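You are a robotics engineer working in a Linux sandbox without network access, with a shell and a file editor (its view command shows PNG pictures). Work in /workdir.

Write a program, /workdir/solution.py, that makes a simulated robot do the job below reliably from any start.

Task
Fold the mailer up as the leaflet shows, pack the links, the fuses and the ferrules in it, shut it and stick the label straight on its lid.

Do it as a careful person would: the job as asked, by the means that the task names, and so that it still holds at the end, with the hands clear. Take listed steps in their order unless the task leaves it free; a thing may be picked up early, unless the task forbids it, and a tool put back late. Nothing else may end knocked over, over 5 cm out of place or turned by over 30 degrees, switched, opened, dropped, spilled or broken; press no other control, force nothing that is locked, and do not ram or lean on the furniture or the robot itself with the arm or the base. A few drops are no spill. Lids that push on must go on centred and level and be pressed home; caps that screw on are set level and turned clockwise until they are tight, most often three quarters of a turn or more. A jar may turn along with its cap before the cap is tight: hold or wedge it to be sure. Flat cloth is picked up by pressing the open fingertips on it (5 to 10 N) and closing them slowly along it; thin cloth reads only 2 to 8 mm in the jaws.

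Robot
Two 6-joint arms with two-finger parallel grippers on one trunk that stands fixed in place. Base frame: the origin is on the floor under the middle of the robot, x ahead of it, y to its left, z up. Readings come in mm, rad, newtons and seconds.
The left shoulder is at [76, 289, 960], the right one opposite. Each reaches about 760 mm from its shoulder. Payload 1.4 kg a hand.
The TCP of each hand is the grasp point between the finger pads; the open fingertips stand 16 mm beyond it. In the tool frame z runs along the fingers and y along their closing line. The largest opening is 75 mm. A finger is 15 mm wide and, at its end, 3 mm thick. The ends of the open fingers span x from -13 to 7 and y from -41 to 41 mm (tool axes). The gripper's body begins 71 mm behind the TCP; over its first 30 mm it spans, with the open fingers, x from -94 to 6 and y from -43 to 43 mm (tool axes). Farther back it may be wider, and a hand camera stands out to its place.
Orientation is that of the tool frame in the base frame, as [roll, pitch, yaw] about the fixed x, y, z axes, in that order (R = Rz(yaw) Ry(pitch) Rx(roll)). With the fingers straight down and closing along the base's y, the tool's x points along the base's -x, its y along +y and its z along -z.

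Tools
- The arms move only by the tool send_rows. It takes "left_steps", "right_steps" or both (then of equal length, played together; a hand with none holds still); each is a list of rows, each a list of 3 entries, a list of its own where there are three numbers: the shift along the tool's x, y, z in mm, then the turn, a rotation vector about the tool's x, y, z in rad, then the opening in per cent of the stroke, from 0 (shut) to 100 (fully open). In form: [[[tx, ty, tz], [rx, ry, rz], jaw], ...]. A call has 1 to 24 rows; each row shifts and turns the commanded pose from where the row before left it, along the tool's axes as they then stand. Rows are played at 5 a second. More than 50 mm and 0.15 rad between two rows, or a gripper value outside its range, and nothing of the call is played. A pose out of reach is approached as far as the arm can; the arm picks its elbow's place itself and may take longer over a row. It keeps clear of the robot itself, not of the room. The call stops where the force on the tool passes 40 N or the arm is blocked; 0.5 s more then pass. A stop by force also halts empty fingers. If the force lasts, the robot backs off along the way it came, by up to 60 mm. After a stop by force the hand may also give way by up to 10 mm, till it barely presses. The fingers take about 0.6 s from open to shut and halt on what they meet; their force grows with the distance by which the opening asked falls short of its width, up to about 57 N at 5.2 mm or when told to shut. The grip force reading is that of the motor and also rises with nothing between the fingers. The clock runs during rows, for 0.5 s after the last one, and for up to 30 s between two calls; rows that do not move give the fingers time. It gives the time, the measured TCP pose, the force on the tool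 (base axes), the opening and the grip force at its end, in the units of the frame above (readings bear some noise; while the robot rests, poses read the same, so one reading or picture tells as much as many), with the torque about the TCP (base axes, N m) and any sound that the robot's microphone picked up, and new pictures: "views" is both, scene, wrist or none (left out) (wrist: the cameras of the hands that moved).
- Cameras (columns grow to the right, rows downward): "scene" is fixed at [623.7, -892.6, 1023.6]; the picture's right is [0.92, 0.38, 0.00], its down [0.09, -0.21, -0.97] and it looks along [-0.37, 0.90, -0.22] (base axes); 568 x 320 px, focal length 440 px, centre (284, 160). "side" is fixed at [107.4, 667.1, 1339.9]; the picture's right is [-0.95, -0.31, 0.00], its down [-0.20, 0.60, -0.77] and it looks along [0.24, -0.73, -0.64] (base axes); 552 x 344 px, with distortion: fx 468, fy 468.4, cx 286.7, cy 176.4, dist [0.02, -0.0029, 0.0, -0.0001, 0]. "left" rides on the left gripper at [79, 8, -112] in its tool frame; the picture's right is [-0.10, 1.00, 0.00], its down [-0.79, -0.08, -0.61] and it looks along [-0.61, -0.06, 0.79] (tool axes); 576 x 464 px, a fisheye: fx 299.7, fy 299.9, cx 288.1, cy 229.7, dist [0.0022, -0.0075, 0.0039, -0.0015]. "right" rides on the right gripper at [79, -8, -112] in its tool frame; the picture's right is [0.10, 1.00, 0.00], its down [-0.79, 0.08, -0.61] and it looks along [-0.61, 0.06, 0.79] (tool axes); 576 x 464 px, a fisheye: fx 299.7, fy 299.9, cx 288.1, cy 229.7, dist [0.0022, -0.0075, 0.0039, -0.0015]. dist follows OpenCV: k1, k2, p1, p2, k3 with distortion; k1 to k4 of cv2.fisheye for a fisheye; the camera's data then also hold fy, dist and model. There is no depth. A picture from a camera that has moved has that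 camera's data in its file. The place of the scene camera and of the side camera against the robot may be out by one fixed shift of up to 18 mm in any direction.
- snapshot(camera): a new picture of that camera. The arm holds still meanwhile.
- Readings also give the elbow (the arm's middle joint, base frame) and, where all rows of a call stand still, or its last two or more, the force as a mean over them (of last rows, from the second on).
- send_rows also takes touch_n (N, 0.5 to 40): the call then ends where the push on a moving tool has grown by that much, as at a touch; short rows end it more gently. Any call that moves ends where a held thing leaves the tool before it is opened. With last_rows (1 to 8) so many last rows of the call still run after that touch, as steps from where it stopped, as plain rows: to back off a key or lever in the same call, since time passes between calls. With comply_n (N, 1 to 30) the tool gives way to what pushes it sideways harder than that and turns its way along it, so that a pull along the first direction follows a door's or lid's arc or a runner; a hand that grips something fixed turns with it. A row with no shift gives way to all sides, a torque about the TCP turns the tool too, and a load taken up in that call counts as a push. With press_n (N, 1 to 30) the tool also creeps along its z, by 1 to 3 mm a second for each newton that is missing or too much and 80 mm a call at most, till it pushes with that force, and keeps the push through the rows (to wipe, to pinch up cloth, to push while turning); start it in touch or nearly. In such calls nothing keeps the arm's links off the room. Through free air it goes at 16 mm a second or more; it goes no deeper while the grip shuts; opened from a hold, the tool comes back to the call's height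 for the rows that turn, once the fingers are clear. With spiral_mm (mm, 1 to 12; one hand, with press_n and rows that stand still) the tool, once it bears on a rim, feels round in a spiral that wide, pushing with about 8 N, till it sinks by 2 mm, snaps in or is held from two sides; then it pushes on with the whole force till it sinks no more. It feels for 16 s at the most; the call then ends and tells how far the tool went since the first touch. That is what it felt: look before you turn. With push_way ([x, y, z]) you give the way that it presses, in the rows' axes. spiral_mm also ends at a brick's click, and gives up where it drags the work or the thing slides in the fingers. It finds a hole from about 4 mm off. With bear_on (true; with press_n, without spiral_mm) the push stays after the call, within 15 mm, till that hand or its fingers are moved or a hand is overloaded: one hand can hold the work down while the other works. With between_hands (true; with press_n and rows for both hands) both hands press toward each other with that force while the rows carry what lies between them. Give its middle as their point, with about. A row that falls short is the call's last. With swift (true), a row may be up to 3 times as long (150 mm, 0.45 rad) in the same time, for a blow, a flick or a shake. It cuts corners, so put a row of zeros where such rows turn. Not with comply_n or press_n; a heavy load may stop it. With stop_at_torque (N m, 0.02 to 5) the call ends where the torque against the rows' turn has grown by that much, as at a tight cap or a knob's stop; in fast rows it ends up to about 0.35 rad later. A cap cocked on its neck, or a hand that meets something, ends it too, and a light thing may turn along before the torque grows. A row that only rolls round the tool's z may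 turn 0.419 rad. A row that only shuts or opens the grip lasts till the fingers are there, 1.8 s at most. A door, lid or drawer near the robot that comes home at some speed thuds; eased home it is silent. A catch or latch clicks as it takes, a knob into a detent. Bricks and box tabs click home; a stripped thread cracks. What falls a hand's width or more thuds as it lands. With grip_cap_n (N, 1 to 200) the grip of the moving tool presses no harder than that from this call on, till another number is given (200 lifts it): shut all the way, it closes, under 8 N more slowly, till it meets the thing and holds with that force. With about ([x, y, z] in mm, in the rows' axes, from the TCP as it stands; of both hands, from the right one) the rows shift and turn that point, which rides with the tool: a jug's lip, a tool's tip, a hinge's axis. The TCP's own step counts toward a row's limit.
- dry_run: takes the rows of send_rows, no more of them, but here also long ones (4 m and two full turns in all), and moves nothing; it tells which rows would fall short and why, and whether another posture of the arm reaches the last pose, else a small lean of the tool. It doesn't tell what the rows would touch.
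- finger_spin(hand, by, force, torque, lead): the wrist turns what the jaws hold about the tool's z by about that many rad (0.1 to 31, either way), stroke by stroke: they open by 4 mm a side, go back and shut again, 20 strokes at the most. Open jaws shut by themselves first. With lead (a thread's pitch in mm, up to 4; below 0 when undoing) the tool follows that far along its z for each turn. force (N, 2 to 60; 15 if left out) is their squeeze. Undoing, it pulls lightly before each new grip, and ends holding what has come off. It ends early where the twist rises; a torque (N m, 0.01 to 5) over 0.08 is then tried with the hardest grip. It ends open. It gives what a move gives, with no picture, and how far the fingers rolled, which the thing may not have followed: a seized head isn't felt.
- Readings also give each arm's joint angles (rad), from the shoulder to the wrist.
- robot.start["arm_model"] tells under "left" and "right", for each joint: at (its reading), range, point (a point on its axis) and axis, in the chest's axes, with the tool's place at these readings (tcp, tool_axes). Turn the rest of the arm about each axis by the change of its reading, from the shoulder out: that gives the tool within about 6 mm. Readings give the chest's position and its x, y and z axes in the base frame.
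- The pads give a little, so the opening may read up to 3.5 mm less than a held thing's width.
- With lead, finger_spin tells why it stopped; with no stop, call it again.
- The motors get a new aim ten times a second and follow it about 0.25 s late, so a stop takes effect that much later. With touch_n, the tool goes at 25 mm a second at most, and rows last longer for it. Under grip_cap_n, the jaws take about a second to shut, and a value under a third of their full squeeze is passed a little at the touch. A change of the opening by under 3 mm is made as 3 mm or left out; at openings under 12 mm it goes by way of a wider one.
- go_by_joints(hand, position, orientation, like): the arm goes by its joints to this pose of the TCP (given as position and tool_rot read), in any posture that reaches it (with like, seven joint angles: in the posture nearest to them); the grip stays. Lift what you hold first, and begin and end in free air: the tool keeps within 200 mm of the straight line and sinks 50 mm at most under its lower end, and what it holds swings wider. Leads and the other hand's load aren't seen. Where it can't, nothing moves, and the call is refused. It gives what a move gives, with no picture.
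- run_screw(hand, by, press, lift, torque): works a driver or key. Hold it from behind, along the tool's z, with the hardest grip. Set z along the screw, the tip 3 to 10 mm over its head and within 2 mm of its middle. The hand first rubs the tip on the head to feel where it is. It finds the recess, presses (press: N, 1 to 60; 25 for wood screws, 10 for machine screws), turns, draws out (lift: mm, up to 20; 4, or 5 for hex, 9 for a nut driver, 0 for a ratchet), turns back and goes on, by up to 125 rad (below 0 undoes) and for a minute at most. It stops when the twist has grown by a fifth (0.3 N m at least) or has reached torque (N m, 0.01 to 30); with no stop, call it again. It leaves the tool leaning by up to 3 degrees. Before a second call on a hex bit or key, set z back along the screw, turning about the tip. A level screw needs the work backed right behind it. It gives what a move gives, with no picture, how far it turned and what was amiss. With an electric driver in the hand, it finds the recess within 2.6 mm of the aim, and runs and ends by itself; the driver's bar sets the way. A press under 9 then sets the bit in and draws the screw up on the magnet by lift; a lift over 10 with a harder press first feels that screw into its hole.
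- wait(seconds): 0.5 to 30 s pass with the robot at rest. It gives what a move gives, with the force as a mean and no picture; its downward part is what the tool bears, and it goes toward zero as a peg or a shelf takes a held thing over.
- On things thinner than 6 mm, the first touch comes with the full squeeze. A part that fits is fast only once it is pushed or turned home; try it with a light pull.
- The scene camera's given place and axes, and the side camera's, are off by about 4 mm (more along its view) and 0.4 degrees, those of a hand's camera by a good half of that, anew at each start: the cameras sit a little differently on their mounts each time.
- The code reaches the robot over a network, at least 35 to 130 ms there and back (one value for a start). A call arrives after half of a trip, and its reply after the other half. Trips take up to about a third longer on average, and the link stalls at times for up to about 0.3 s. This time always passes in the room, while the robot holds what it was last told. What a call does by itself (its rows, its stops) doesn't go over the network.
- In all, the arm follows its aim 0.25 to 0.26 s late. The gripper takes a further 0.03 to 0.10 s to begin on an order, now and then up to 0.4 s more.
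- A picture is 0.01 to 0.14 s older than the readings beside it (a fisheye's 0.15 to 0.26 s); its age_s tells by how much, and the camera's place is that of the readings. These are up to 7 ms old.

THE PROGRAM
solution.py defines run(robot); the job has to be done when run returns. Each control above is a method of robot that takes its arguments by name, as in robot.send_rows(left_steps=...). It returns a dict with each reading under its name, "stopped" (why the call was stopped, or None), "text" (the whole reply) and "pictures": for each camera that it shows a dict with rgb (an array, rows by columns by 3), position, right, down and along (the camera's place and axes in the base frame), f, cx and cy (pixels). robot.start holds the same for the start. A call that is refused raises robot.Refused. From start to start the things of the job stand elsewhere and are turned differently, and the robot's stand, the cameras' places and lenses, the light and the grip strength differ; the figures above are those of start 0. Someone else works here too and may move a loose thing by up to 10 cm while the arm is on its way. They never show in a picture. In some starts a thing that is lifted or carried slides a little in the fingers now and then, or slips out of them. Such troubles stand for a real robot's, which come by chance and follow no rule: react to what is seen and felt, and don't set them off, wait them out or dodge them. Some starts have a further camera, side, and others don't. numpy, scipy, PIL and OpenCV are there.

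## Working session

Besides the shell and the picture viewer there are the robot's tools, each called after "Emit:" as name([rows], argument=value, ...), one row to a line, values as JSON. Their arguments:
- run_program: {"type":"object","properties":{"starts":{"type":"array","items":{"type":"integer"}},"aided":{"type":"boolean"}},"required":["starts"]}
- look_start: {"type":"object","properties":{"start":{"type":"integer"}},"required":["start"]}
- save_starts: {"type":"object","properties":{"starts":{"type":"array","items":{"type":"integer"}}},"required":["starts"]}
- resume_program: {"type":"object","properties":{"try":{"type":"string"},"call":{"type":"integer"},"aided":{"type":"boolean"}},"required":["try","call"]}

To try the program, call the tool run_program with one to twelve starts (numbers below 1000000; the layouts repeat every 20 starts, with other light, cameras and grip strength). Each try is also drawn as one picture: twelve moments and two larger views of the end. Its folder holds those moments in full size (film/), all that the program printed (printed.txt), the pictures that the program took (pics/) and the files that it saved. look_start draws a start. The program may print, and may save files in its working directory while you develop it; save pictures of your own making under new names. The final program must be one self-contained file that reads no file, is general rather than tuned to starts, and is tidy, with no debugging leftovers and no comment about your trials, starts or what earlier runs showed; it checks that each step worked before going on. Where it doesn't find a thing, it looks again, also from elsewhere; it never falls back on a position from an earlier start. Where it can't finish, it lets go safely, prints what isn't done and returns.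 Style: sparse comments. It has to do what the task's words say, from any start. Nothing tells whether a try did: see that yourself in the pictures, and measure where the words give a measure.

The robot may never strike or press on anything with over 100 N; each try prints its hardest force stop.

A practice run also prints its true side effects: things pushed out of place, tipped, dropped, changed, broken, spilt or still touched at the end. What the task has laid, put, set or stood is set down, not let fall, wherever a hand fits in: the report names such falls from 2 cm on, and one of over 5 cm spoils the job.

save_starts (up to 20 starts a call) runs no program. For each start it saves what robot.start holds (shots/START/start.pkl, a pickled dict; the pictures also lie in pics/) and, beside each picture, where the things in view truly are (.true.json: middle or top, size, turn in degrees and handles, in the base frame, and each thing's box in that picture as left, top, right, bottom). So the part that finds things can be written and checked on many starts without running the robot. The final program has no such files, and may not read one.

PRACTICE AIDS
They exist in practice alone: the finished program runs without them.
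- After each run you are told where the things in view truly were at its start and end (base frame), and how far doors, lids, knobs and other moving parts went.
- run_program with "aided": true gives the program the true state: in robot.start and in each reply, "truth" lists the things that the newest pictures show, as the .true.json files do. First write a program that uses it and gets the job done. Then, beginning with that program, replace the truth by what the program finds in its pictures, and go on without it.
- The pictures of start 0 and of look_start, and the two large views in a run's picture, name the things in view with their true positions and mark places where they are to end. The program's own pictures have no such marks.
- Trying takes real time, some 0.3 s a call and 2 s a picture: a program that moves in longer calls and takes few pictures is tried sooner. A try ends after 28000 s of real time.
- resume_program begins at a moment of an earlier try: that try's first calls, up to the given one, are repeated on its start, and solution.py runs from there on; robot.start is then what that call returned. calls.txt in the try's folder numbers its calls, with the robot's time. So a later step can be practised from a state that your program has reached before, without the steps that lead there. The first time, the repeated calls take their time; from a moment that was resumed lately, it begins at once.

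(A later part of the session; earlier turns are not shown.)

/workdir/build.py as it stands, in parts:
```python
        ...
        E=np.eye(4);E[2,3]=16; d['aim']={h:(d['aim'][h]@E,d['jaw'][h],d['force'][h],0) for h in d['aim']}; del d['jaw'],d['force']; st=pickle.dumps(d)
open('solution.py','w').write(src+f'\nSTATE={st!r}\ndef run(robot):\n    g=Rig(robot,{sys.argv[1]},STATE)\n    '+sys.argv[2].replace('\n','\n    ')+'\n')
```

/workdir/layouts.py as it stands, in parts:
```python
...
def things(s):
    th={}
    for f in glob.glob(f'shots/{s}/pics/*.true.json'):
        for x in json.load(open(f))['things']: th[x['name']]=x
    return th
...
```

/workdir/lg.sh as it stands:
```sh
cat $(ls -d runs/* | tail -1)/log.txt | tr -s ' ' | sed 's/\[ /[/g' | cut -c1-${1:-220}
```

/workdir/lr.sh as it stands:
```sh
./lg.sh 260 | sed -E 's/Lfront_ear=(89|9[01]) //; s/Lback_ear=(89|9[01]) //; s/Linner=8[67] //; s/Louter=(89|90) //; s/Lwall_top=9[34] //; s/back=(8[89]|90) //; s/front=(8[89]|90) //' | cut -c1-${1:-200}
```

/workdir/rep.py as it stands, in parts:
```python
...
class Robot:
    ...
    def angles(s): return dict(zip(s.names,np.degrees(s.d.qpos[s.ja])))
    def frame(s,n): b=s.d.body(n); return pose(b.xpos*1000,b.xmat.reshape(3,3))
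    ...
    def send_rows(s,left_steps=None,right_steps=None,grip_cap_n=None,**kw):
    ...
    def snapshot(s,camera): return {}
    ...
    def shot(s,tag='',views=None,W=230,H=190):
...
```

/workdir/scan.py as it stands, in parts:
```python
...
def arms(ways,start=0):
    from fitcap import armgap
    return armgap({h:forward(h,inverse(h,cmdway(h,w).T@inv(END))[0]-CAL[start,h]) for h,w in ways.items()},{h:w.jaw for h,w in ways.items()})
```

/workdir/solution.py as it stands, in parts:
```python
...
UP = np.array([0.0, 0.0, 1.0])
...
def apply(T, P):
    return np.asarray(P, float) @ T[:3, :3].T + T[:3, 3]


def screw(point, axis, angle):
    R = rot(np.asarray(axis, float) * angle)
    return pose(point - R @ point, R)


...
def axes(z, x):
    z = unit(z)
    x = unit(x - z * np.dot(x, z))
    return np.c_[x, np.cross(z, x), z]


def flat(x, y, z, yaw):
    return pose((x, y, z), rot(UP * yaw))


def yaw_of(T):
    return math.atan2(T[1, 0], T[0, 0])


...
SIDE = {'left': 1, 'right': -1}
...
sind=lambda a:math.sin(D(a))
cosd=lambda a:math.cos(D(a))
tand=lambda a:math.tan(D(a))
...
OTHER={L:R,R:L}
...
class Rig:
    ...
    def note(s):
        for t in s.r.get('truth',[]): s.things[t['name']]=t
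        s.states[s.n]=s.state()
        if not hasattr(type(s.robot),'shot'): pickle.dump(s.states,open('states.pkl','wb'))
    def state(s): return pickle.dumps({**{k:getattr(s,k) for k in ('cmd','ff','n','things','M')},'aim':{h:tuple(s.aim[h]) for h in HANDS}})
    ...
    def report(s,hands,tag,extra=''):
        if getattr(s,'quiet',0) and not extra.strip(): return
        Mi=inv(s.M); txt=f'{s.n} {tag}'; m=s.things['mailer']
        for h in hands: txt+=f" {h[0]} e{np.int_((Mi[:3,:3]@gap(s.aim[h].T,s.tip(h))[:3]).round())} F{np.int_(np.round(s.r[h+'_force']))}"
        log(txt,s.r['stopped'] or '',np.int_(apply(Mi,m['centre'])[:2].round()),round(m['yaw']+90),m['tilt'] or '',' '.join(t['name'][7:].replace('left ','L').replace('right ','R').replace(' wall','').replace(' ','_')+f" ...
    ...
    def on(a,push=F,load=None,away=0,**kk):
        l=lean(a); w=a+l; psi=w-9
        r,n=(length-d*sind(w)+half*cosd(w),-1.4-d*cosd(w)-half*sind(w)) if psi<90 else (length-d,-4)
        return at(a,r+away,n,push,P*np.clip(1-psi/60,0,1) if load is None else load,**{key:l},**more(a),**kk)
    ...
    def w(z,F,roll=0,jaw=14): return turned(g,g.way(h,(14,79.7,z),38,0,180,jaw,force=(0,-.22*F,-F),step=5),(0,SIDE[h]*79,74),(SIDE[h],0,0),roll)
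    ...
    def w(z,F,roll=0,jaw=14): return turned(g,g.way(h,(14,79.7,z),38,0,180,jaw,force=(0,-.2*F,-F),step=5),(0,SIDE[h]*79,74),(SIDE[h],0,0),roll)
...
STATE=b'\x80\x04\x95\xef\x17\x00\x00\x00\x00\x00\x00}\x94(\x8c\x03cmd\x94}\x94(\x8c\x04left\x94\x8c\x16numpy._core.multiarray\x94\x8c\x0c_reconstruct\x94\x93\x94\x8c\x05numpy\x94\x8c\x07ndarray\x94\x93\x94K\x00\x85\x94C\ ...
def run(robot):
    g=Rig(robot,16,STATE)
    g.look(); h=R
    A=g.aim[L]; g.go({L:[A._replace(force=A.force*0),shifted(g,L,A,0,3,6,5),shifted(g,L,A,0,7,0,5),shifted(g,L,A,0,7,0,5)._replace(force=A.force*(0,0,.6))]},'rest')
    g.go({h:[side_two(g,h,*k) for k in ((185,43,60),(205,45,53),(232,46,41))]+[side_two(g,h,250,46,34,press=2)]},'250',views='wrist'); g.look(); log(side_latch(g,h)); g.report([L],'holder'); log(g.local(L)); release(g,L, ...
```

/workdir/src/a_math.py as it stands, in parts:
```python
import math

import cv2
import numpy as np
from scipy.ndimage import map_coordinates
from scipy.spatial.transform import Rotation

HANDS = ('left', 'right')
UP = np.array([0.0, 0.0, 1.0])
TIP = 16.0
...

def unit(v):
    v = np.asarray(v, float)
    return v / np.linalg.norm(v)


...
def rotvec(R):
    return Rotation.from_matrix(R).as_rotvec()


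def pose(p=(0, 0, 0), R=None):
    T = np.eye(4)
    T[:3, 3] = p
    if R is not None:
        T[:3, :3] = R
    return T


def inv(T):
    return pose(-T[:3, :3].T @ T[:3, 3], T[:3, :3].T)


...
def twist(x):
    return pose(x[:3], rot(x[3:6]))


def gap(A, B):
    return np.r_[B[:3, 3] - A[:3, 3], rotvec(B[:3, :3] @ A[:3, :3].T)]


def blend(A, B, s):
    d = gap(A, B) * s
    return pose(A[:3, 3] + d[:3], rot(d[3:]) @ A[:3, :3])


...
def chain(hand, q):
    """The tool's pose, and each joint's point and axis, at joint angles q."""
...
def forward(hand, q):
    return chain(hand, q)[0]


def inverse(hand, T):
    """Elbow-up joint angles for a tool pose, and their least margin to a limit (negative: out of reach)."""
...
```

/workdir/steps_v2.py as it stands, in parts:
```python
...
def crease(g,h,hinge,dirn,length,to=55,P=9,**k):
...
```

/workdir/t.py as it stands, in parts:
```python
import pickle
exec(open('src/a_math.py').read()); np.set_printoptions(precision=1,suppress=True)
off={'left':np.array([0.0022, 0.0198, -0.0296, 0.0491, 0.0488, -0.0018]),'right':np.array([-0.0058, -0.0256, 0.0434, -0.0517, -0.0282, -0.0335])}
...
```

Emit:
resume_program(try="072_start16", call=155, aided=true)

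```text
start 16: the program ran to its end; ended at 418 s after 22 calls; force stops 0; side effects: none; picture: runs/075_start16/film.png
truly, at the start (base frame, mm): mailer middle [324.0, 10.0, 721.0], turned -87.0 degrees; links middle [565.0, -179.0, 737.0], turned -4.0 degrees; mailer inside top [328.0, 10.0, 723.0], turned -87.0 degrees; fuses middle [560.0, -257.0, 737.0], turned -4.0 degrees; ferrules middle [554.0, -334.0, 737.0], turned -4.0 degrees; label middle [441.0, 424.0, 795.0], turned -91.0 degrees; mailer left outer wall middle [318.0, 129.0, 721.0], turned to -0.0 degrees (shut 90.0, open 0.0); mailer left wall top middle [316.0, 168.0, 721.0], turned to -0.0 degrees (shut 90.0, open 0.0); mailer left back ear middle [404.0, 117.0, 721.0], turned to 0.0 degrees (shut 90.0, open 0.0); mailer left front ear middle [233.0, 109.0, 721.0], turned to -0.0 degrees (shut 90.0, open 0.0); mailer left inner wall middle [314.0, 206.0, 721.0], turned to -0.0 degrees (shut 90.0, open 0.0); mailer back wall middle [411.0, 15.0, 721.0], turned to -0.0 degrees (shut 90.0, open 0.0); mailer front wall middle [237.0, 6.0, 721.0], turned to 0.0 degrees (shut 90.0, open 0.0); mailer left lid wing middle [491.0, 117.0, 721.0], turned to 0.0 degrees (shut 90.0, open 0.0); mailer lid middle [496.0, 19.0, 721.0], turned to -0.0 degrees (shut 90.0, open 0.0); mailer right outer wall middle [330.0, -109.0, 721.0], turned to -0.0 degrees (shut 90.0, open 0.0)
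truly, at the end (base frame, mm): mailer middle [377.0, 18.0, 721.0], turned -86.0 degrees; links middle [565.0, -179.0, 737.0], turned -4.0 degrees; fuses middle [560.0, -257.0, 737.0], turned -4.0 degrees; ferrules middle [554.0, -334.0, 737.0], turned -4.0 degrees; label middle [441.0, 424.0, 795.0], turned -91.0 degrees; mailer right lid wing middle [438.0, -75.0, 842.0], turned to -1.3 degrees (shut 90.0, open 0.0); mailer left lid wing middle [423.0, 120.0, 842.0], turned to 1.3 degrees (shut 90.0, open 0.0); mailer right wall top middle [383.0, -62.0, 793.0], turned to 81.1 degrees (shut 90.0, open 0.0); mailer left wall top middle [371.0, 98.0, 792.0], turned to 92.9 degrees (shut 90.0, open 0.0); mailer right outer wall middle [383.0, -65.0, 757.0], turned to 89.7 degrees (shut 90.0, open 0.0); mailer left outer wall middle [371.0, 102.0, 757.0], turned to 89.6 degrees (shut 90.0, open 0.0); mailer right inner wall middle [383.0, -58.0, 759.0], turned to 98.3 degrees (shut 90.0, open 0.0); mailer left inner wall middle [372.0, 95.0, 758.0], turned to 86.5 degrees (shut 90.0, open 0.0); mailer tuck flap middle [432.0, 22.0, 924.0], turned to -0.1 degrees (shut 90.0, open 0.0); mailer lid middle [430.0, 22.0, 842.0], turned to -0.6 degrees (shut 90.0, open 0.0); mailer front wall middle [325.0, 15.0, 757.0], turned to 89.4 degrees (shut 90.0, open 0.0)
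truly, parts that move: mailer left outer wall turns from 90 (shut) to 0 (open) degrees: -0 at the start, -0 to 90.4 on the way, 89.6 at the end; mailer left wall top turns from 90 (shut) to 0 (open) degrees: -0 at the start, -0 to 93.1 on the way, 92.9 at the end; mailer left back ear turns from 90 (shut) to 0 (open) degrees: 0 at the start, 0 to 0 on the way, 0 at the end; mailer left front ear turns from 90 (shut) to 0 (open) degrees: -0 at the start, -0 to -0 on the way, -0 at the end; mailer left inner wall turns from 90 (shut) to 0 (open) degrees: -0 at the start, -0 to 86.5 on the way, 86.5 at the end; mailer back wall turns from 90 (shut) to 0 (open) degrees: -0 at the start, -0 to 89.4 on the way, 89.4 at the end; mailer front wall turns from 90 (shut) to 0 (open) degrees: 0 at the start, 0 to 89.4 on the way, 89.4 at the end; mailer left lid wing turns from 90 (shut) to 0 (open) degrees: 0 at the start, 0 to 1.3 on the way, 1.3 at the end
```

```bash
cd /workdir && ./lr.sh 160
```

```text
156 rest l e[-49 40 -44] F[-2 0 1] [-1 1] 3 Rback_ear=90 Rfront_ear=103 Rinner=84 Router=90 Rwall_top=10 
158 l e[-26 26 -25] F[0 0 2] [3 11] 3 Rback_ear=90 Rfront_ear=90 Rinner=131 Router=90 Rwall_top=34 
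159 250 r e[2 5 4] F[-2 1 4] [4 11] 3 Rback_ear=90 Rfront_ear=90 Rinner=130 Router=90 Rwall_top=36 LEFT
161 l e[-2 3 -5] F[-3 0 14] [11 1] 3 Rback_ear=90 Rfront_ear=90 Rinner=126 Router=90 Rwall_top=45 
162 low r e[10 4 14] F[-1 -3 5] [10 1] 3 Rback_ear=90 Rfront_ear=90 Rinner=125 Router=90 Rwall_top=46 LEFT
 palm [-37.5 -76.4 100.9] roll -0.3 13.9 4.5 [-2.1, 0.0, 14.3]
163 land r e[10 4 7] F[1 -2 6] [11 1] 2 Rback_ear=90 Rfront_ear=90 Rinner=124 Router=90 Rwall_top=51 
 palm [-38. -75.9 86.4] roll 0.2 13.7 3.1 [-1.3, 0.2, 14.1]
164 roll r e[8 -2 4] F[-1 -1 6] [13 -4] 0 Rback_ear=90 Rfront_ear=90 Rinner=124 Router=90 Rwall_top=48 
 palm [-38.5 -75. 84.3] roll 10.9 27.9 0.4 [-1.6, 0.9, 14.9]
165 palm r e[8 -2 4] F[1 1 18] [13 -4] 0 Rback_ear=89 Rfront_ear=89 Rinner=100 Router=89 Rwall_top=73 
 palm [-39. -75.9 81.4] roll 10.7 27.9 1.2 [-1.4, 0.8, 13.6]
166 roll r e[4 -17 3] F[0 0 8] [11 -17] -2 Rback_ear=89 Rfront_ear=89 Rinner=103 Router=90 Rwall_top=71 
 palm [-42. -86.3 82. ] roll 14.3 27.9 0.8 [-1.9, 0.9, 13.7]
167 palm r e[2 -17 3] F[0 1 19] [11 -17] -2 Rback_ear=89 Rfront_ear=89 Rinner=103 Router=90 Rwall_top=72 
 palm [-43.2 -86.1 81. ] roll 14.5 28.3 3.4 [-2.0, -0.4, 13.9]
168 roll r e[2 -28 3] F[-1 0 8] [11 -26] -3 Rback_ear=90 Rfront_ear=90 Rinner=106 Router=90 Rwall_top=70 
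 palm [-43.7 -93.3 81.8] roll 17.0 28.1 2.4 [-2.3, 0.1, 14.8]
170 l e[1 2 -2] F[-3 0 18] [12 -24] -2 Rback_ear=90 Rfront_ear=90 Rinner=112 Router=90 Rwall_top=64 
171 palm r e[-4 -35 1] F[0 2 19] [8 -26] -2 3 Rback_ear=90 Rfront_ear=90 Rinner=99 Router=90 Rwall_top=81 LEFTheard: click
 palm [-48. -99.7 78.5] roll 18.5 28.7 4.1 [-2.5, -0.8, 17.7]
173 l e[2 2 -3] F[-1 1 20] [1 -12] 3 Rback_ear=90 Rfront_ear=90 Rinner=98 Router=90 Rwall_top=81 
174 eased r e[-3 1 -1] F[-1 0 -3] [-1 -5] 4 Rback_ear=90 Rfront_ear=90 Rinner=98 Router=90 Rwall_top=81 LEFT
175 off r e[-1 0 0] F[0 -1 -2] [-1 -5] 4 Rback_ear=90 Rfront_ear=90 Rinner=98 Router=90 Rwall_top=81 
True
175 holder l e[2 2 -3] F[0 0 19] [-1 -5] 4 Rback_ear=90 Rfront_ear=90 Rinner=98 Router=90 Rwall_top=81 
[-79.6 143.6 2.6]
176 l e[0 2 -2] F[0 0 -2] [-1 -5] 4 Rback_ear=90 Rfront_ear=90 Rinner=98 Router=90 Rwall_top=81 
177 away l e[-1 4 -1] F[0 -1 -2] r e[-1 1 -4] F[-2 0 -1] [-1 -5] 4 Rinner=98 Router=90 Rwall_top=81 
```

```bash
cd /workdir
cat > src/b_motion.py <<'E'


# ------------------------------------------------------------------ motion

FRICTION = np.array([3, 12, 7, 5, 7, 5.5]) * 1e-3
STIFFNESS = np.array([80, 80, 80, 10, 10, 10]) * 1e3
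TO_TIP = pose((0, 0, TIP))
TO_TCP = pose((0, 0, -TIP))
NO_LOAD = np.zeros(6)


class Trouble(Exception):
    """A step did not work."""


class Way(NamedTuple):
    """Fingertip pose, opening, force and torque to exert there, and mm per row on the way to it."""
    T: np.ndarray
    jaw: float
    load: np.ndarray = NO_LOAD
    step: float = 25

    def but(self, **changes):
        return self._replace(**changes)

    def pushing(self, force, at=(0, 0, 0)):
        return self.but(load=self.load + np.r_[force, np.cross(self.T[:3, :3] @ at, force)])

    def moved(self, shift, step=20):
        return self.but(T=pose(shift) @ self.T, load=NO_LOAD, step=step)

    def drawn_back(self, by, step=15):
        return self.moved(-by * self.T[:3, 2], step)


def read_pose(reply, hand):
    return pose(reply[hand + '_position'], Rotation.from_euler('xyz', reply[hand + '_tool_rot']).as_matrix())


class Arm:
    """Turns wanted fingertip poses and loads into rows for one soft arm."""

    def __init__(self, hand, reply):
        self.hand = hand
        self.offset = np.zeros(6)
        self.trim = np.zeros(6)
        self.drag = np.zeros(6)
        self.read(reply)
        self.command = read_pose(reply, hand)
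        self.aim = Way(self.tip(), 75.0)

    def read(self, reply):
        self.q = inverse(self.hand, read_pose(reply, self.hand))[0]
        self.width = reply[self.hand + '_gripper_width']
        self.force = np.array(reply[self.hand + '_force'])

    def tip(self):
        return forward(self.hand, self.q + self.offset) @ TO_TIP

    def joints(self, way):
        return inverse(self.hand, way.T @ TO_TCP)

    def expand(self, ways):
        out, a = [], self.aim
        for b in ways:
            d, load = gap(a.T, b.T), b.load - a.load
            n = 1 + int(max(norm(d[:3]) / b.step, norm(d[3:]) / 0.105, abs(b.jaw - a.jaw) / 20,
                            norm(load[:3]) / 3, norm(load[3:]) / 300))
            out += [Way(blend(a.T, b.T, s), a.jaw + (b.jaw - a.jaw) * s, a.load + load * s, b.step)
                    for s in np.arange(1, n + 1) / n]
            a = b
        return out

    def rows(self, ways):
        rows, last = [], self.joints(self.aim)[0]
        for way in ways:
            q = self.joints(way)[0]
            self.drag = np.clip(self.drag + 4 * (q - last), -FRICTION, FRICTION)
            last = q
            _, points, turns = chain(self.hand, q)
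            torque = np.cross(turns, way.T[:3, 3] - points) @ way.load[:3] + turns @ way.load[3:]
            E = inv(self.command) @ forward(self.hand, q - self.offset + self.trim + self.drag + torque / STIFFNESS)
            x = np.r_[E[:3, 3], rotvec(E[:3, :3])]
            x /= max(1, norm(x[:3]) / 49, norm(x[3:]) / 0.148)
            self.command = self.command @ twist(x)
            rows.append([x[:3].tolist(), x[3:].tolist(), float(np.clip(way.jaw / 0.75, 0, 100))])
        return rows

    def learn_sag(self):
        self.trim += 0.7 * np.clip(self.joints(self.aim)[0] - self.offset - self.q, -0.06, 0.06)

    def restart(self):
        """After a stop the command is the measured pose, and the arm has sagged from it."""
        self.command = forward(self.hand, self.q + self.trim * (self.aim.load[2] > -5))
        self.aim = Way(self.tip(), self.aim.jaw)


class Rig:
    """Both arms and the newest readings."""

    def __init__(self, robot):
        self.robot = robot
        self.arms = {hand: Arm(hand, robot.start) for hand in HANDS}
        self.pictures = {}
        self.heard = ''
        self.take(robot.start)

    def take(self, reply):
        if 'left_position' in reply:
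            for arm in self.arms.values():
                arm.read(reply)
        self.pictures.update(reply.get('pictures', {}))
        self.heard += ' '.join(re.findall(r'heard.*', reply.get('text', '')))
        return reply

    def aim(self, hand):
        return self.arms[hand].aim

    def wait(self, seconds):
        self.take(self.robot.wait(seconds=seconds))

    def move(self, paths, views='none', free=False, carrying=False, **options):
        """Plays each hand's ways; free tells that they end in free air."""
        plan = {hand: self.arms[hand].expand(ways) for hand, ways in paths.items()}
        count = max(map(len, plan.values()))
        plan = {hand: ways + ways[-1:] * (count - len(ways)) for hand, ways in plan.items()}
        for first in range(0, count, 24):
            rows = {hand + '_steps': self.arms[hand].rows(ways[first:first + 24]) for hand, ways in plan.items()}
            reply = self.take(self.robot.send_rows(**rows, views=views if first + 24 >= count else 'none', **options))
            why = reply['stopped'] or ''.join(re.findall(r'\w+ hand out of reach.*', reply['text'])[:1])
            row = re.search(r'row (\d+)', why)
            done = min(count, first + (int(row.group(1)) if row else 24))
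            for hand, ways in plan.items():
                self.arms[hand].aim = ways[done - 1]
            if why:
                self.after_stop(why, plan, carrying)
                return self.move({hand: ways[done - 1:] for hand, ways in plan.items()}, views, free, **options)
        if free:
            for hand in plan:
                self.arms[hand].learn_sag()

    def after_stop(self, why, moving, carrying):
        """Springy card that slips between the jaws stops a call too; then the holding hand presses anew."""
        loads = {hand: arm.aim.load for hand, arm in self.arms.items()}
        for arm in self.arms.values():
            arm.restart()
        if carrying or 'held thing' not in why:
            raise Trouble(why)
        for hand in HANDS:
            if hand not in moving and loads[hand].any():
                self.move({hand: [self.aim(hand).but(load=loads[hand])]})
E
python3 - <<'E'
s=open('src/a_math.py').read()
s=s.replace("import math\n\nimport cv2\nimport numpy as np\n","import math\nimport re\nfrom typing import NamedTuple\n\nimport cv2\nimport numpy as np\nfrom numpy.linalg import norm\n")
s=s.replace("HANDS = ('left', 'right')\n","HANDS = LEFT, RIGHT = 'left', 'right'\nOTHER = {LEFT: RIGHT, RIGHT: LEFT}\n")
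s=s.replace("def unit(v):","def sind(a):\n    return math.sin(math.radians(a))\n\n\ndef cosd(a):\n    return math.cos(math.radians(a))\n\n\ndef tand(a):\n    return math.tan(math.radians(a))\n\n\ndef atand(t):\n    return math.degrees(math.atan(t))\n\n\ndef unit(v):")
s=s.replace("np.linalg.norm(v)","norm(v)")
open('src/a_math.py','w').write(s)
E
sed -n '1,30p' runs/054_start16/log.txt | tr -s ' ' | cut -c1-150 | head -24; grep -n "def run" -A12 runs/054_start16/solution.py | cut -c1-250; grep -n "def run" -A6 runs/051_start16/solution.py | cut -c1-250
```

```text
57 l e[ 0 2 -1] F[-3 -1 0] [0 0] 0 Lback_ear=-24 Rback_ear=-24 Rfront_ear=-14 
STALE back wall
62 l e[-1 0 1] F[0 0 1] [0 0] 0 back=88 Lback_ear=-24 Rback_ear=-24 Rfront_ear=-14 
63 ear2 l e[ 7 -7 5] F[-3 3 2] [0 0] 0 back=74 front=88 Lback_ear=171 Lfront_ear=-14 Rback_ear=-24 Rfront_ear=-14 
65 off l e[-2 1 0] F[-1 -1 -3] [0 0] 0 Lback_ear=102 Rback_ear=-24 Rfront_ear=-14 
STALE front wall
STALE left front ear
75 l e[0 1 1] F[0 1 3] [0 0] 0 front=88 Lfront_ear=-14 Rback_ear=-24 Rfront_ear=-14 
76 ear2 l e[-9 0 0] F[1 1 1] [0 0] 0 front=78 Lback_ear=102 Lfront_ear=166 Rback_ear=-24 Rfront_ear=-14 
78 off l e[2 1 3] F[ 1 -1 -2] [0 0] 0 Lback_ear=102 Lfront_ear=99 Rback_ear=-24 Rfront_ear=-14 
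STALE back wall
STALE front wall
74.3 77.7
STALE back wall
92 nudged l e[3 0 2] F[ 6 2 -2] [0 0] 0 Lback_ear=102 Lfront_ear=99 Llid_wing=8 Rback_ear=-24 Rfront_ear=-14 Rlid_wing=-7 
93 off l e[ 0 1 -1] F[-4 -2 0] [0 0] 0 front=78 Lback_ear=102 Rback_ear=-24 Rfront_ear=-14 
94 l e[1 1 2] F[ 4 -1 -1] [0 0] 0 Lback_ear=102 Lfront_ear=99 Rback_ear=-24 Rfront_ear=-14 
STALE front wall
99 nudged l e[-3 1 -2] F[-3 1 1] [0 0] 0 front=93 Lback_ear=102 Lfront_ear=99 Rback_ear=-24 Rfront_ear=-14 
100 off l e[0 1 2] F[-1 0 -2] [0 0] 0 front=89 Lback_ear=102 Lfront_ear=99 Rback_ear=-24 Rfront_ear=-14 
STALE back wall
74.3 88.7
105 r e[1 1 4] F[ 0 -1 -2] [0 0] 0 front=89 Lback_ear=102 Lfront_ear=99 Rback_ear=-24 Rfront_ear=-14 
106 held r e[-6 -5 -1] F[ 1 -1 25] [2 2] 0 back=89 front=89 Lfront_ear=99 Rback_ear=-24 Rfront_ear=-14 
409:def run(robot):
410-    g=Rig(robot,16,STATE)
411-    g.look(); g.go({L:[g.way(L,(-60,130,150),10,20,135),g.way(L,(20,200,130),5,40,180)]})
412-    ear2(g,L,1,top=156); g.look(); need(g,'left back ear',60); ear2(g,L,-1,top=156); g.look(); need(g,'left front ear',60)
413-    log(g.angle('back wall'),g.angle('front wall')); nudge(g,L,1,top=98); g.go({L:[g.way(L,(0,150,140),15,30,135)]}); nudge(g,L,-1,top=98); log(g.angle('back wall'),g.angle('front wall'))
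414-    release(g,R,50); base_hold(g,R,top=50); side_all(g,L); g.snap('scene')
408:def run(robot):
409-    g=Rig(robot,16,STATE)
410-    g.look(); back_over(g); g.look()
411-    release(g,R,60); drag(g,370,g.M[1,3],0); g.look(); front_over(g); g.look(); log(g.angle('back wall'),g.angle('front wall'))
```

```bash
cd /workdir && cat > src/c_card.py <<'E'


# -------------------------------------------------------------- the mailer
# Its frame lies in the middle of the bottom: u toward the lid, v to the left. Lengths are mm, angles degrees.

TABLE = 720.0
HALF_CARD = 1.4


class Panel(NamedTuple):
    parent: str
    hinge: tuple
    axis: tuple
    outline: list


def rect(u0, u1, v0, v1):
    return [(u0, v0), (u1, v0), (u1, v1), (u0, v1)]


def mailer_panels():
    ear = [(54.5, 79.9), (57, 127), (104, 127), (119, 103), (120.5, 79.9)]
    wing = [(125.5, 72), (127, 85), (131, 95), (142, 111), (155, 124), (167, 134), (194, 134), (216, 72)]
    inner = [(-48.3, 161.1), (48.3, 161.1), (45.5, 230), (-45.5, 230)]
    tuck = [(222.4, 68), (268, 66.5), (281, 61), (287, 47)]
    panels = {
        'bottom': Panel('', (0, 0), (0, 0), rect(-51.5, 51.5, -83.1, 83.1)),
        'front wall': Panel('bottom', (-51.5, 0), (0, 1), rect(-122.4, -51.5, -79.9, 79.9)),
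        'back wall': Panel('bottom', (51.5, 0), (0, -1), rect(51.5, 122.4, -79.9, 79.9)),
        'lid': Panel('back wall', (122.4, 0), (0, -1), rect(122.4, 222.4, -72, 72)),
        'tuck flap': Panel('lid', (222.4, 0), (0, -1), tuck + [(u, -v) for u, v in reversed(tuck)])}
    for hand, s in SIDE.items():
        for name, parent, hinge, outline in (
                ('front ear', 'front wall', 79.9, [(-u, v) for u, v in ear]),
                ('back ear', 'back wall', 79.9, ear),
                ('lid wing', 'lid', 72, wing),
                ('outer wall', 'bottom', 83.1, rect(-52.8, 52.8, 83.1, 154.2)),
                ('wall top', hand + ' outer wall', 154.2, rect(-48.5, 48.5, 154.2, 161.1)),
                ('inner wall', hand + ' wall top', 161.1, inner)):
            panels[f'{hand} {name}'] = Panel(parent, (0, s * hinge), (s, 0), [(u, s * v) for u, v in outline])
    return panels


PANELS = mailer_panels()


def panel_frames(angles):
    """Where each panel's flat coordinates lie in the mailer's frame."""
    frames = {'': np.eye(4)}
    for name, panel in PANELS.items():
        turn = screw(np.r_[panel.hinge, 0.0], np.r_[panel.axis, 0.0], math.radians(angles.get(name, 0)))
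        frames[name] = frames[panel.parent] @ turn
    return frames


class Hand:
    """One arm's moves in the mailer's frame, mirrored so that v points to that arm's side."""

    def __init__(self, job, name):
        self.job, self.name = job, name
        self.arm = job.arms[name]
        self.mirror = np.array([1, SIDE[name], 1])

    @property
    def other(self):
        return self.job.hands[OTHER[self.name]]

    @property
    def aim(self):
        return self.arm.aim

    def vector(self, p):
        return self.job.box[:3, :3] @ (self.mirror * p)

    def local(self, p=(0, 0, 0)):
        return apply(inv(self.job.box) @ self.arm.tip(), p) * self.mirror

    def way(self, p, back=0, out=0, cam=180, jaw=0, pad=0, force=(0, 0, 0), step=25):
        """Tips at p, the hand leaning back and outward, its camera toward cam; pad 1 or -1 puts one finger at p."""
        m = self.mirror
        R = axes(-m * (-tand(back), tand(out), 1), m * (cosd(cam), sind(cam), 0))
        across = R[:, 1] * np.sign(R[:, 1] @ (m * (-1, 1, 0)))
        return Way(self.job.box @ pose(m * p - pad * jaw / 2 * across, R), jaw, np.r_[self.vector(force), 0, 0, 0], step)

    def shifted(self, way, shift, step=20):
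        return way.moved(self.vector(shift), step)

    def turned(self, way, point, axis, angle):
        box, m = self.job.box, self.mirror
        turn = screw(m * np.array(point, float), m * np.array(axis) * m[1], math.radians(angle))
        return way.but(T=box @ turn @ inv(box) @ way.T)

    def flap(self, hinge, toward, **usual):
        """Ways at angle a, radius r and height n about a crease, pushing round it and pressing toward it."""
        flat_way = np.r_[toward, 0.0]

        def at(a, r, n=0, push=0, press=0, along=0, **changes):
            radial, ahead = flat_way * cosd(a) + UP * sind(a), UP * cosd(a) - flat_way * sind(a)
            p = np.r_[hinge, 0.0] + radial * r + ahead * n + along * abs(flat_way[[1, 0, 2]])
            return self.way(p, force=ahead * push - radial * press, **{**usual, **changes})
        return at

    def move(self, *ways, **options):
        self.job.move({self.name: list(ways)}, **options)

    def reach(self, *ways, **options):
        self.move(*ways, free=True, **options)
E
cat > src/e_fold.py <<'E'


# ----------------------------------------------------------------- holding

def hold(hand, u, v, back=0, out=40, cam=90, jaw=0, press=20):
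    """Presses the card on the table."""
    def at(z, **changes):
        return hand.way((u, v, z), back, out, cam, jaw, **changes)
    hand.reach(at(60), at(22))
    hand.move(at(12), at(0, step=4), at(1, force=(0, 0, -press)))


def let_go(hand, up=60):
    way = hand.aim
    hand.reach(way.but(load=NO_LOAD), way.moved(UP * up))


def grip_front_wall(hand, press=20):
    def at(jaw, **changes):
        return hand.way((-51.5, 35, 48), 0, 40, 90, jaw, **changes)
    hand.reach(hand.way((-45, 130, 150), 5, 35, 100, 44), at(44).drawn_back(55))
    hand.move(at(44, step=10), at(0), at(0), at(0), grip_cap_n=200)
    if hand.arm.width > 6:
        raise Trouble('the front wall is not between the fingers')
    hand.move(at(0, force=(0, 0, -press)))


def free_front_wall(hand):
    way = hand.aim.but(load=NO_LOAD)
    hand.move(way, way.but(jaw=40), way.but(jaw=44))
    hand.reach(hand.aim.drawn_back(60), rest(hand))


def rest(hand):
    return hand.way((-20, 190, 150), 10, 30, 120)


# ------------------------------------------------------ front and back wall

def pin(hand, hinge, toward, length, to=60, press=9, follow=0.5, **lean):
    """Raises a flat panel by pushing on its far edge toward its crease."""
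    holder, key, r = hand.other, 'out' if toward[1] else 'back', length + 2
    at, held = hand.flap(hinge, toward, **lean), holder.aim

    def arc(a, press, radius=r, n=-1.4, push=1.5, step=7):
        return at(a, radius, n, push, press, step=step, **{key: lean.get(key, 0) + follow * max(a - 8, 0)})
    hand.reach(at(0, r + 12, 30), at(0, r + 12, 14))
    hand.move(at(0, r + 12, 4, step=10), at(0, r + 12, -2.4, step=2.5), at(0, r + 12, -1.4, -6))
    hand.job.move({hand.name: [at(0, r + 1, -1.4, -5.5, 3, step=2.5)] + [at(0, r, -1.4, -5.5, press * f) for f in (0.6, 0.8, 1)],
                   holder.name: [held] * 4 + [held.pushing(hand.vector(np.r_[toward, 0]) * 3.5)]})
    rising = zip(np.linspace(10, to, 4)[1:], (press, press * 0.8, press * 0.6))
    hand.move(arc(0, press, push=0), arc(10, press, step=5), *[arc(a, p) for a, p in rising])
    hand.job.move({hand.name: [arc(to, 0), arc(to, 0, length + 25, 10, 0, 10)], holder.name: [held]}, 'wrist')


# ---------------------------------------------------------------- the sides

# Per ear angle: the hand's lean, the way it leans (0 outward, 90 to the front) and its camera's way.
BACK_EAR = ((0, 28, 50, 75, 100, 125, 155), (46, 48, 51, 51, 46, 40, 38), (2, 22, 35, 47, 58, 76, 88),
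            (180, 185, 188, 188, 182, 180, 180))
FRONT_EAR = ((0, 30, 60, 90, 125, 155), (45, 45, 45, 42, 34, 26), (26, 12, 3, 0, -5, -18), (90, 90, 90, 90, 90, 82))


def behind_flap(hand, hinge, end, angle, r, z, table, push=0, gap=5, step=9):
    """The fingertip behind a flap that swings about an upright crease at the back (end 1) or front (-1)."""
    lean, way, cam = (np.interp(angle, table[0], row) for row in table[1:])
    radial, ahead = np.array([-end * sind(angle), cosd(angle), 0]), np.array([-end * cosd(angle), -sind(angle), 0])
    return hand.way(np.r_[hinge, z] + radial * r - ahead * gap, atand(tand(lean) * sind(way)),
                    atand(tand(lean) * cosd(way)), cam, force=ahead * push, step=step)


def fold_ear(hand, end, low):
    """A wall that nothing holds tips over unless its ear is pushed at the very foot."""
    job = hand.job
    name = f"{hand.name} {'back' if end > 0 else 'front'} ear"

    def at(e, r=31, push=0, gap=5):
        z = np.interp(e, (-5, 10, 40, 90), (8, 4, 4, 7)) if low else 15
        way = behind_flap(hand, (51.5 * end, 79.9), end, e, r, z, BACK_EAR if end > 0 else FRONT_EAR, push, gap)
        return way.pushing(-UP * push * low * np.interp(e, (0, 15, 40, 80), (0, 0.9, 0.9, 0)))
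    start = job.angles[name]
    first = at(start, 36, gap=20)
    hand.reach(hand.shifted(first, (0, 50, 65), 25), hand.shifted(first, (0, 32, 20)))
    arc = ((-12, 36), (0, 36), (20, 36), (40, 35), (60, 33), (80, 31), (100, 30), (120, 30), (138, 30), (152, 30))
    hand.move(hand.shifted(first, (0, 0, 4), 8), *[at(e, r, 2.3) for e, r in arc if e > start - 5])
    job.wait(8)
    hand.reach(at(130), at(100), at(75), hand.shifted(at(75), (0, 30, 10)), hand.shifted(at(75), (0, 60, 70)), views='wrist')
    job.look(hand, name)
    job.need(name, 80, 110)


def across(a):
    return np.array([0, cosd(a), sind(a)])


def on_inner_wall(outer, top, inner, r):
    """A point on the inner wall's back, r from its crease, and the way to push it on."""
    a = outer + top + inner
    return (0, 83.1, 0) + 71.1 * across(outer) + 6.9 * across(outer + top) + r * across(a) - 1.4 * across(a + 90), across(a + 90)


def stand_side(hand):
    """Lifts the inner wall's edge, gets a finger under it and carries it up and in, the outer wall following."""
    job, side = hand.job, hand.name

    def under(outer, top, inner, depth, lean, back, push=1):
        a = max(outer + top + inner, 99 - lean)
        p = on_inner_wall(outer, top, inner, 69)[0] - depth * across(a) - 2 * across(a + 90)
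        return hand.way(p, back, lean, force=across(a + 90) * push, step=8)
    hand.reach(hand.way((-25, 239, 90), 0, 2))
    pin(hand, (-25, 159), (0, 1), 69, to=68, press=11, follow=0.35, out=2)
    job.look(hand, side + ' inner wall')
    raised = job.need(side + ' inner wall', 10, 60)
    depth = min(69 * sind(raised), 20)
    first = under(0, 0, raised, depth, 25, 0, 0)
    hand.move(*[hand.shifted(first, (0, v, z), step) for v, z, step in ((25, 30, 20), (12, 3, 10), (10, -1, 3), (1, -1, 3))])
    hand.move(under(2, 8, raised + 10, depth, 30, 5), under(12, 10, raised + 15, 22, 32, 15), under(30, 10, raised + 12, 25, 35, 25),
              under(55, 8, raised + 8, 27, 35, 30), under(80, 8, raised + 8, 27, 32, 30), under(92, 10, raised + 10, 27, 30, 30),
              views='wrist')
    job.look(hand, side + ' outer wall')
    job.need(side + ' outer wall', 65)


def roll_side(hand):
    """One finger keeps the outer wall upright while the other rolls the inner wall over and down."""
    def one(a, lean, jaw):
        p, ahead = on_inner_wall(92, 12, a - 104, 42)
        return hand.way(p + (17, 0, 0), 36, lean, 180, jaw, -1, ahead * 2.5, 8)

    def two(a, r, z, press=1.5):
        p = (17, 81, 78) + r * across(a) - 1.4 * across(a + 90)
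        d = (17, 82, z) - p
        return hand.way(p, 38, atand(-d[2] / d[1]), 180, min(75, norm(d)), -1, across(a + 90) * 2.3 - (0, press, 0), 7)
    hand.move(one(146, 8, 0), *[one(148, 8, jaw) for jaw in (15, 30, 45, 60, 75)])
    hand.move(one(160, 28, 75), two(170, 42, 60))
    hand.move(two(185, 43, 58), two(205, 45, 51), two(232, 46, 39), two(250, 46, 32, 2), hand.way((14, 79.7, 23), 38, 0, jaw=14, step=5))


def latch_side(hand):
    """The palm presses the wall's top while the inner fingertip alone holds the tab over its slot."""
    job, palm = hand.job, (6, 0, -88)

    def at(v, z, down=0, jaw=14, roll=0, inward=2.5, foot=0):
        way = hand.turned(hand.way((14, v, z), 38, 0, jaw=jaw, step=5), (0, v, 76), (1, 0, 0), roll)
        return way.pushing(hand.vector((0, -inward * (down > 0), -down)), palm).pushing(hand.vector((0, foot, 0)))
    hand.move(at(79.7, 17), at(79.7, 15, 6), at(79.7, 15, 6))
    v = hand.local(palm)[1]
    job.heard = ''
    for foot in (4, 5.5, 7):
        hand.move(at(v, 15, 6, 28, 9, foot=foot), *[at(v, 15, 6, 28, 9, foot=foot)] * 3)
        hand.move(*[at(v, 12, down, 28, 9, 3.5, foot) for down in (12, 12, 18, 18, 22, 22)])
        if 'click' in job.heard:
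            break
    hand.move(at(v, 14, 8, 34, 5), at(v, 17, 0, 34), at(v, 28, 0, 44))
    hand.reach(at(79.7, 110, 0, 44).but(step=15), views='wrist')
    job.look(hand, hand.name + ' outer wall')
    if 'click' not in job.heard:
        raise Trouble(f'the {hand.name} tab did not click home')


def fold_side(hand, first):
    grip_front_wall(hand.other)
    hand.reach(hand.way((20, 200, 130), 5, 40))
    fold_ear(hand, 1, first)
    fold_ear(hand, -1, False)
    hand.reach(hand.way((-10, 210, 130), 5, 20, 135))
    stand_side(hand)
    roll_side(hand)
    latch_side(hand)
    hand.reach(rest(hand))
    free_front_wall(hand.other)
E
cat > x_dev.py <<'E'

import pickle, time, sys
np.set_printoptions(precision=1,suppress=True,linewidth=170)
CAL={(5, 'left'): [-0.0316, 0.0394, -0.0487, 0.0764, -0.0246, 0.0254], (5, 'right'): [-0.0056, -0.0014, 0.015, -0.0087, 0.0009, 0.0071], (16, 'left'): [0.0022, 0.0198, -0.0296, 0.0491, 0.0488, -0.0018], (16, 'right'): [-0.0058, -0.0256, 0.0434, -0.0517, -0.0282, -0.0335],(0,'left'):[0]*6,(0,'right'):[0]*6}
LOG=open('log.txt','w')
def log(*a): print(*a,file=LOG,flush=True)
def short(n): return n.replace('left ','L').replace('right ','R').replace(' wall','').replace('wall ','').replace(' ear','E').replace('lid ','').replace(' flap','')
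class Dev(Rig):
    "truth for eyes"
    def __init__(s,robot,start,state=None):
        s.n=-1; s.states={}; s.things={}; s.angles={n:0 for n in PANELS}; s.box=np.eye(4); s.told={}; s.depth=0; s.keepon=0
        super().__init__(robot)
        s.hands={h:Hand(s,h) for h in HANDS}
        for h in HANDS: s.arms[h].offset=np.array(CAL[start,h]); s.arms[h].aim=Way(s.arms[h].tip(),75.)
        if state:
            d=pickle.loads(state); s.n=d['n']; s.things={**d['things'],**s.things}; s.box=d['M']
            for h,a in s.arms.items():
                a.command=d['cmd'][h]; a.drag=d['ff'][h]; a.trim=d.get('trim',{h:np.zeros(6)})[h]; w=d['aim'][h]; a.aim=Way(w[0],w[1],np.r_[w[2],np.zeros(6-len(w[2]))],w[3])
            s.angles.update({n:s.things['mailer '+n]['now'] for n in PANELS if 'mailer '+n in s.things}); s.told=dict(s.angles)
        else: s.place()
        s.save()
    def take(s,r):
        super().take(r); s.n+=1; s.r=r
        for t in r.get('truth',[]): s.things[t['name']]=t
        for l in r.get('text','').split('\n'):
            if re.search('leant|heard|stopped in|out of reach|body',l): log('  !',s.n,l[:120])
        return r
    def state(s): return pickle.dumps(dict(n=s.n,things=s.things,M=s.box,cmd={h:a.command for h,a in s.arms.items()},ff={h:a.drag for h,a in s.arms.items()},trim={h:a.trim for h,a in s.arms.items()},aim={h:tuple(a.aim) for h,a in s.arms.items()}))
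    def save(s):
        s.states[s.n]=s.state()
        if not hasattr(type(s.robot),'shot'): pickle.dump(s.states,open('states.pkl','wb'))
    def wait(s,t): super().wait(t); s.save()
    def snap(s,cam): s.take(s.robot.snapshot(camera=cam)); s.save(); s.report([],'snap')
    def move(s,paths,views='none',*a,**k):
        f=sys._getframe(1)
        while f.f_code.co_name in ('move','reach'): f=f.f_back
        for h,P in paths.items():
            m=min(s.arms[h].joints(w)[1] for w in P)
            if m<0: log('  LIMIT',h,f.f_code.co_name,round(m,2))
        if s.keepon and not k.get('free'): views='wrist'
        s.depth+=1
        try: super().move(paths,views,*a,**k)
        finally:
            s.depth-=1
            if not s.depth: s.save(); s.report(paths,f.f_code.co_name)
        if hasattr(type(s.robot),'shot') and not s.depth and views!='none': s.robot.shot(f.f_code.co_name)
    def report(s,hands,tag):
        Mi=inv(s.box); txt=f'{s.n} {tag}'; m=s.things['mailer']; I=lambda v:','.join(str(int(round(x))) for x in v)
        for h in hands: a=s.arms[h]; txt+=f" {h[0]} e{I(Mi[:3,:3]@gap(a.aim.T,a.tip())[:3])} F{I(a.force)}"
        d=np.r_[apply(Mi,m['centre'])[:2],m['yaw']+90-math.degrees(yaw_of(s.box)),m['tilt'] or 0]
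        if abs(d).max()>1.6: txt+=' box'+I(d)
        for n in PANELS:
            a=s.things.get('mailer '+n,{}).get('now',0)
            if abs(a-s.told.get(n,0))>2.5: txt+=f' {short(n)}={a:.0f}'; s.told[n]=a
        log(txt)
    def place(s): m=s.things['mailer']; s.box=flat(*m['centre'][:2],721.4,math.radians(m['yaw']+90))
    def look(s,hand=None,*names):
        for n in names:
            for cam in ('scene','side','left','right',0):
                if any(t['name']=='mailer '+n for t in s.r.get('truth',[])): break
                if not cam: log('STALE',n); break
                s.snap(cam)
        s.angles.update({n:s.things['mailer '+n]['now'] for n in PANELS if 'mailer '+n in s.things}); s.place(); s.save()
    def need(s,name,lo,hi=999):
        a=s.angles[name]
        if not lo<=a<=hi: raise Trouble(f'the {name} stands at {a:.0f} degrees')
        return a
E
cat > b.py <<'E'
import sys, pickle, glob
# b.py start "code" [run call]
src=''.join(open(f).read() for f in sorted(glob.glob('src/[a-f]_*.py')))+open('x_dev.py').read()
st=pickle.load(open(glob.glob(f'runs/{sys.argv[3]}*/states.pkl')[0],'rb'))[int(sys.argv[4])] if len(sys.argv)>3 else None
open('solution.py','w').write(src+f'\nSTATE={st!r}\ndef run(robot):\n    g=job=Dev(robot,{sys.argv[1]},STATE); L,R=g.hands.values()\n    try:\n        '+sys.argv[2].replace('\n','\n        ')+'\n    except Trouble as e: log("TROUBLE",e)\n')
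E
cat > lg.sh <<'E'
cat $(ls -d runs/* | tail -1)/log.txt | tr -s ' ' | sed 's/\[ /[/g' | cut -c1-${1:-150}
E
python3 b.py 16 "g.keepon=1; g.look(); L.reach(L.way((-60,130,150),10,20,135),rest(L)); let_go(R); R.reach(rest(R)); fold_side(R,True); fold_side(L,False); g.snap('scene')" 051 56 && python3 -c "import ast;ast.parse(open('solution.py').read())"
```

```text
(no output)
```

Emit:
resume_program(try="051_start16", call=56, aided=true)

```text
start 16: the program ran to its end; ended at 280 s after 42 calls; force stops 0; side effects: mb box front is still touched; picture: runs/076_start16/film.png
truly, at the start (base frame, mm): mailer middle [324.0, 10.0, 721.0], turned -87.0 degrees; links middle [565.0, -179.0, 737.0], turned -4.0 degrees; mailer inside top [328.0, 10.0, 723.0], turned -87.0 degrees; fuses middle [560.0, -257.0, 737.0], turned -4.0 degrees; ferrules middle [554.0, -334.0, 737.0], turned -4.0 degrees; label middle [441.0, 424.0, 795.0], turned -91.0 degrees; mailer left outer wall middle [318.0, 129.0, 721.0], turned to -0.0 degrees (shut 90.0, open 0.0); mailer left wall top middle [316.0, 168.0, 721.0], turned to -0.0 degrees (shut 90.0, open 0.0); mailer left back ear middle [404.0, 117.0, 721.0], turned to 0.0 degrees (shut 90.0, open 0.0); mailer left front ear middle [233.0, 109.0, 721.0], turned to -0.0 degrees (shut 90.0, open 0.0); mailer left inner wall middle [314.0, 206.0, 721.0], turned to -0.0 degrees (shut 90.0, open 0.0); mailer back wall middle [411.0, 15.0, 721.0], turned to -0.0 degrees (shut 90.0, open 0.0); mailer front wall middle [237.0, 6.0, 721.0], turned to 0.0 degrees (shut 90.0, open 0.0); mailer left lid wing middle [491.0, 117.0, 721.0], turned to 0.0 degrees (shut 90.0, open 0.0); mailer lid middle [496.0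, 19.0, 721.0], turned to -0.0 degrees (shut 90.0, open 0.0); mailer right outer wall middle [330.0, -109.0, 721.0], turned to -0.0 degrees (shut 90.0, open 0.0)
truly, at the end (base frame, mm): mailer middle [373.0, 8.0, 722.0], turned -90.0 degrees; links middle [565.0, -179.0, 737.0], turned -4.0 degrees; mailer inside top [377.0, 8.0, 723.0], turned -90.0 degrees; fuses middle [560.0, -257.0, 737.0], turned -4.0 degrees; ferrules middle [554.0, -334.0, 737.0], turned -4.0 degrees; label middle [441.0, 424.0, 795.0], turned -91.0 degrees; mailer right inner wall middle [373.0, -89.0, 799.0], turned to 69.2 degrees (shut 90.0, open 0.0); mailer front wall middle [322.0, 8.0, 757.0], turned to 90.4 degrees (shut 90.0, open 0.0); mailer left front ear middle [316.0, 110.0, 756.0], turned to -14.5 degrees (shut 90.0, open 0.0); mailer right lid wing middle [450.0, -90.0, 839.0], turned to 0.1 degrees (shut 90.0, open 0.0); mailer right wall top middle [373.0, -120.0, 781.0], turned to 33.9 degrees (shut 90.0, open 0.0); mailer right front ear middle [345.0, -72.0, 755.0], turned to 90.4 degrees (shut 90.0, open 0.0); mailer right back ear middle [410.0, -73.0, 760.0], turned to 88.0 degrees (shut 90.0, open 0.0); mailer right outer wall middle [373.0, -98.0, 749.0], turned to 51.4 degrees (shut 90.0, open 0.0); mailer lid middle [450.0, 8.0, 840.0], turned to 0.5 degrees (shut 90.0, open 0.0); mailer left outer wall middle [373.0, 127.0, 722.0], turned to 0.3 degrees (shut 90.0, open 0.0)
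truly, parts that move: mailer left outer wall turns from 90 (shut) to 0 (open) degrees: -0 at the start, -0 to 0.3 on the way, 0.3 at the end; mailer left wall top turns from 90 (shut) to 0 (open) degrees: -0 at the start, -0.1 to 1.2 on the way, -0.1 at the end; mailer left back ear turns from 90 (shut) to 0 (open) degrees: 0 at the start, -51.4 to 50.8 on the way, -23.5 at the end; mailer left front ear turns from 90 (shut) to 0 (open) degrees: -0 at the start, -32 to -0 on the way, -14.5 at the end; mailer left inner wall turns from 90 (shut) to 0 (open) degrees: -0 at the start, -0 to 1.2 on the way, 0.1 at the end; mailer back wall turns from 90 (shut) to 0 (open) degrees: -0 at the start, -0.3 to 154.8 on the way, 77.9 at the end; mailer front wall turns from 90 (shut) to 0 (open) degrees: 0 at the start, 0 to 149.8 on the way, 90.4 at the end; mailer left lid wing turns from 90 (shut) to 0 (open) degrees: 0 at the start, 0 to 0 on the way, 0 at the end
```

```bash
cd /workdir && ./lg.sh
```

```text
57 run l e0,1,-1 F-1,-1,0
58 let_go r e0,1,4 F1,0,-2
59 run r e1,0,-2 F-3,0,-2
60 grip_front_wall l e-1,-1,-1 F-2,0,2
61 grip_front_wall l e2,0,2 F-2,1,0 box2,0,0,0
62 grip_front_wall l e-2,4,-3 F1,-1,21 box2,0,0,0
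63 fold_side r e-1,-1,-1 F-4,1,0 box2,0,0,0
64 fold_ear r e1,-2,-2 F0,0,2 box2,0,0,0
66 fold_ear r e9,11,9 F-3,-3,2 box2,0,0,0 back=76 RbackE=166
68 fold_ear r e0,3,2 F2,2,-4 box2,0,0,0 RbackE=99
69 fold_ear r e-4,-3,-3 F1,-2,3
70 fold_ear r e-5,4,1 F-3,-3,2 RfrontE=170
72 fold_ear r e2,1,0 F0,1,-2 RfrontE=101
73 fold_side r e0,0,0 F-4,0,-1
74 stand_side r e0,0,0 F-5,0,2
75 pin r e0,1,1 F0,0,2
76 pin r e-1,-1,-1 F-1,0,6
77 pin r e0,2,0 F-3,-13,6 l e-1,2,-2 F1,4,19
78 pin r e-1,0,-6 F3,-2,0 Rtop=12 Rinner=56
79 pin r e0,1,1 F0,-1,-1 l e-1,3,-3 F-1,0,21 Rtop=-1 Rinner=25
80 stand_side r e-2,-1,-1 F-1,-2,1
82 stand_side r e0,1,-1 F-3,-3,2 Router=83 Rtop=11 Rinner=53
83 roll_side r e-3,10,0 F2,4,1 Router=88 Rinner=62
84 roll_side r e-6,-2,-6 F-1,-3,6 Router=91 Rinner=81
 ! 85 stopped in row 10 (right hand): the held thing left the tool; the commanded pose is now the measured one
 ! 87 stopped in row 4 (right hand): the held thing left the tool; the commanded pose is now the measured one
89 roll_side r e7,0,7 F-2,-2,6 box2,-2,0,0 RfrontE=90 RbackE=90 Rtop=53 Rinner=121
90 latch_side r e5,0,5 F-1,-6,10 box2,-2,0,0
91 latch_side r e7,3,4 F0,0,8 box2,-2,0,0
92 latch_side r e4,1,5 F0,1,24 box2,-2,0,0 Rtop=56 Rinner=116
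93 latch_side r e7,1,5 F3,4,4 box2,-2,0,0
94 latch_side r e4,-1,5 F1,3,24 box2,-2,0,0
95 latch_side r e8,0,5 F2,6,5 box2,-2,0,0
96 latch_side r e4,-3,4 F0,4,25 box2,-2,0,0 Rtop=60
97 latch_side r e1,7,-2 F1,1,-1 box2,-2,0,0 Rtop=49 Rinner=102
98 latch_side r e-2,2,-3 F-2,-2,0 box2,-2,0,0 Router=51 Rtop=34 Rinner=69
TROUBLE the right tab did not click home
```

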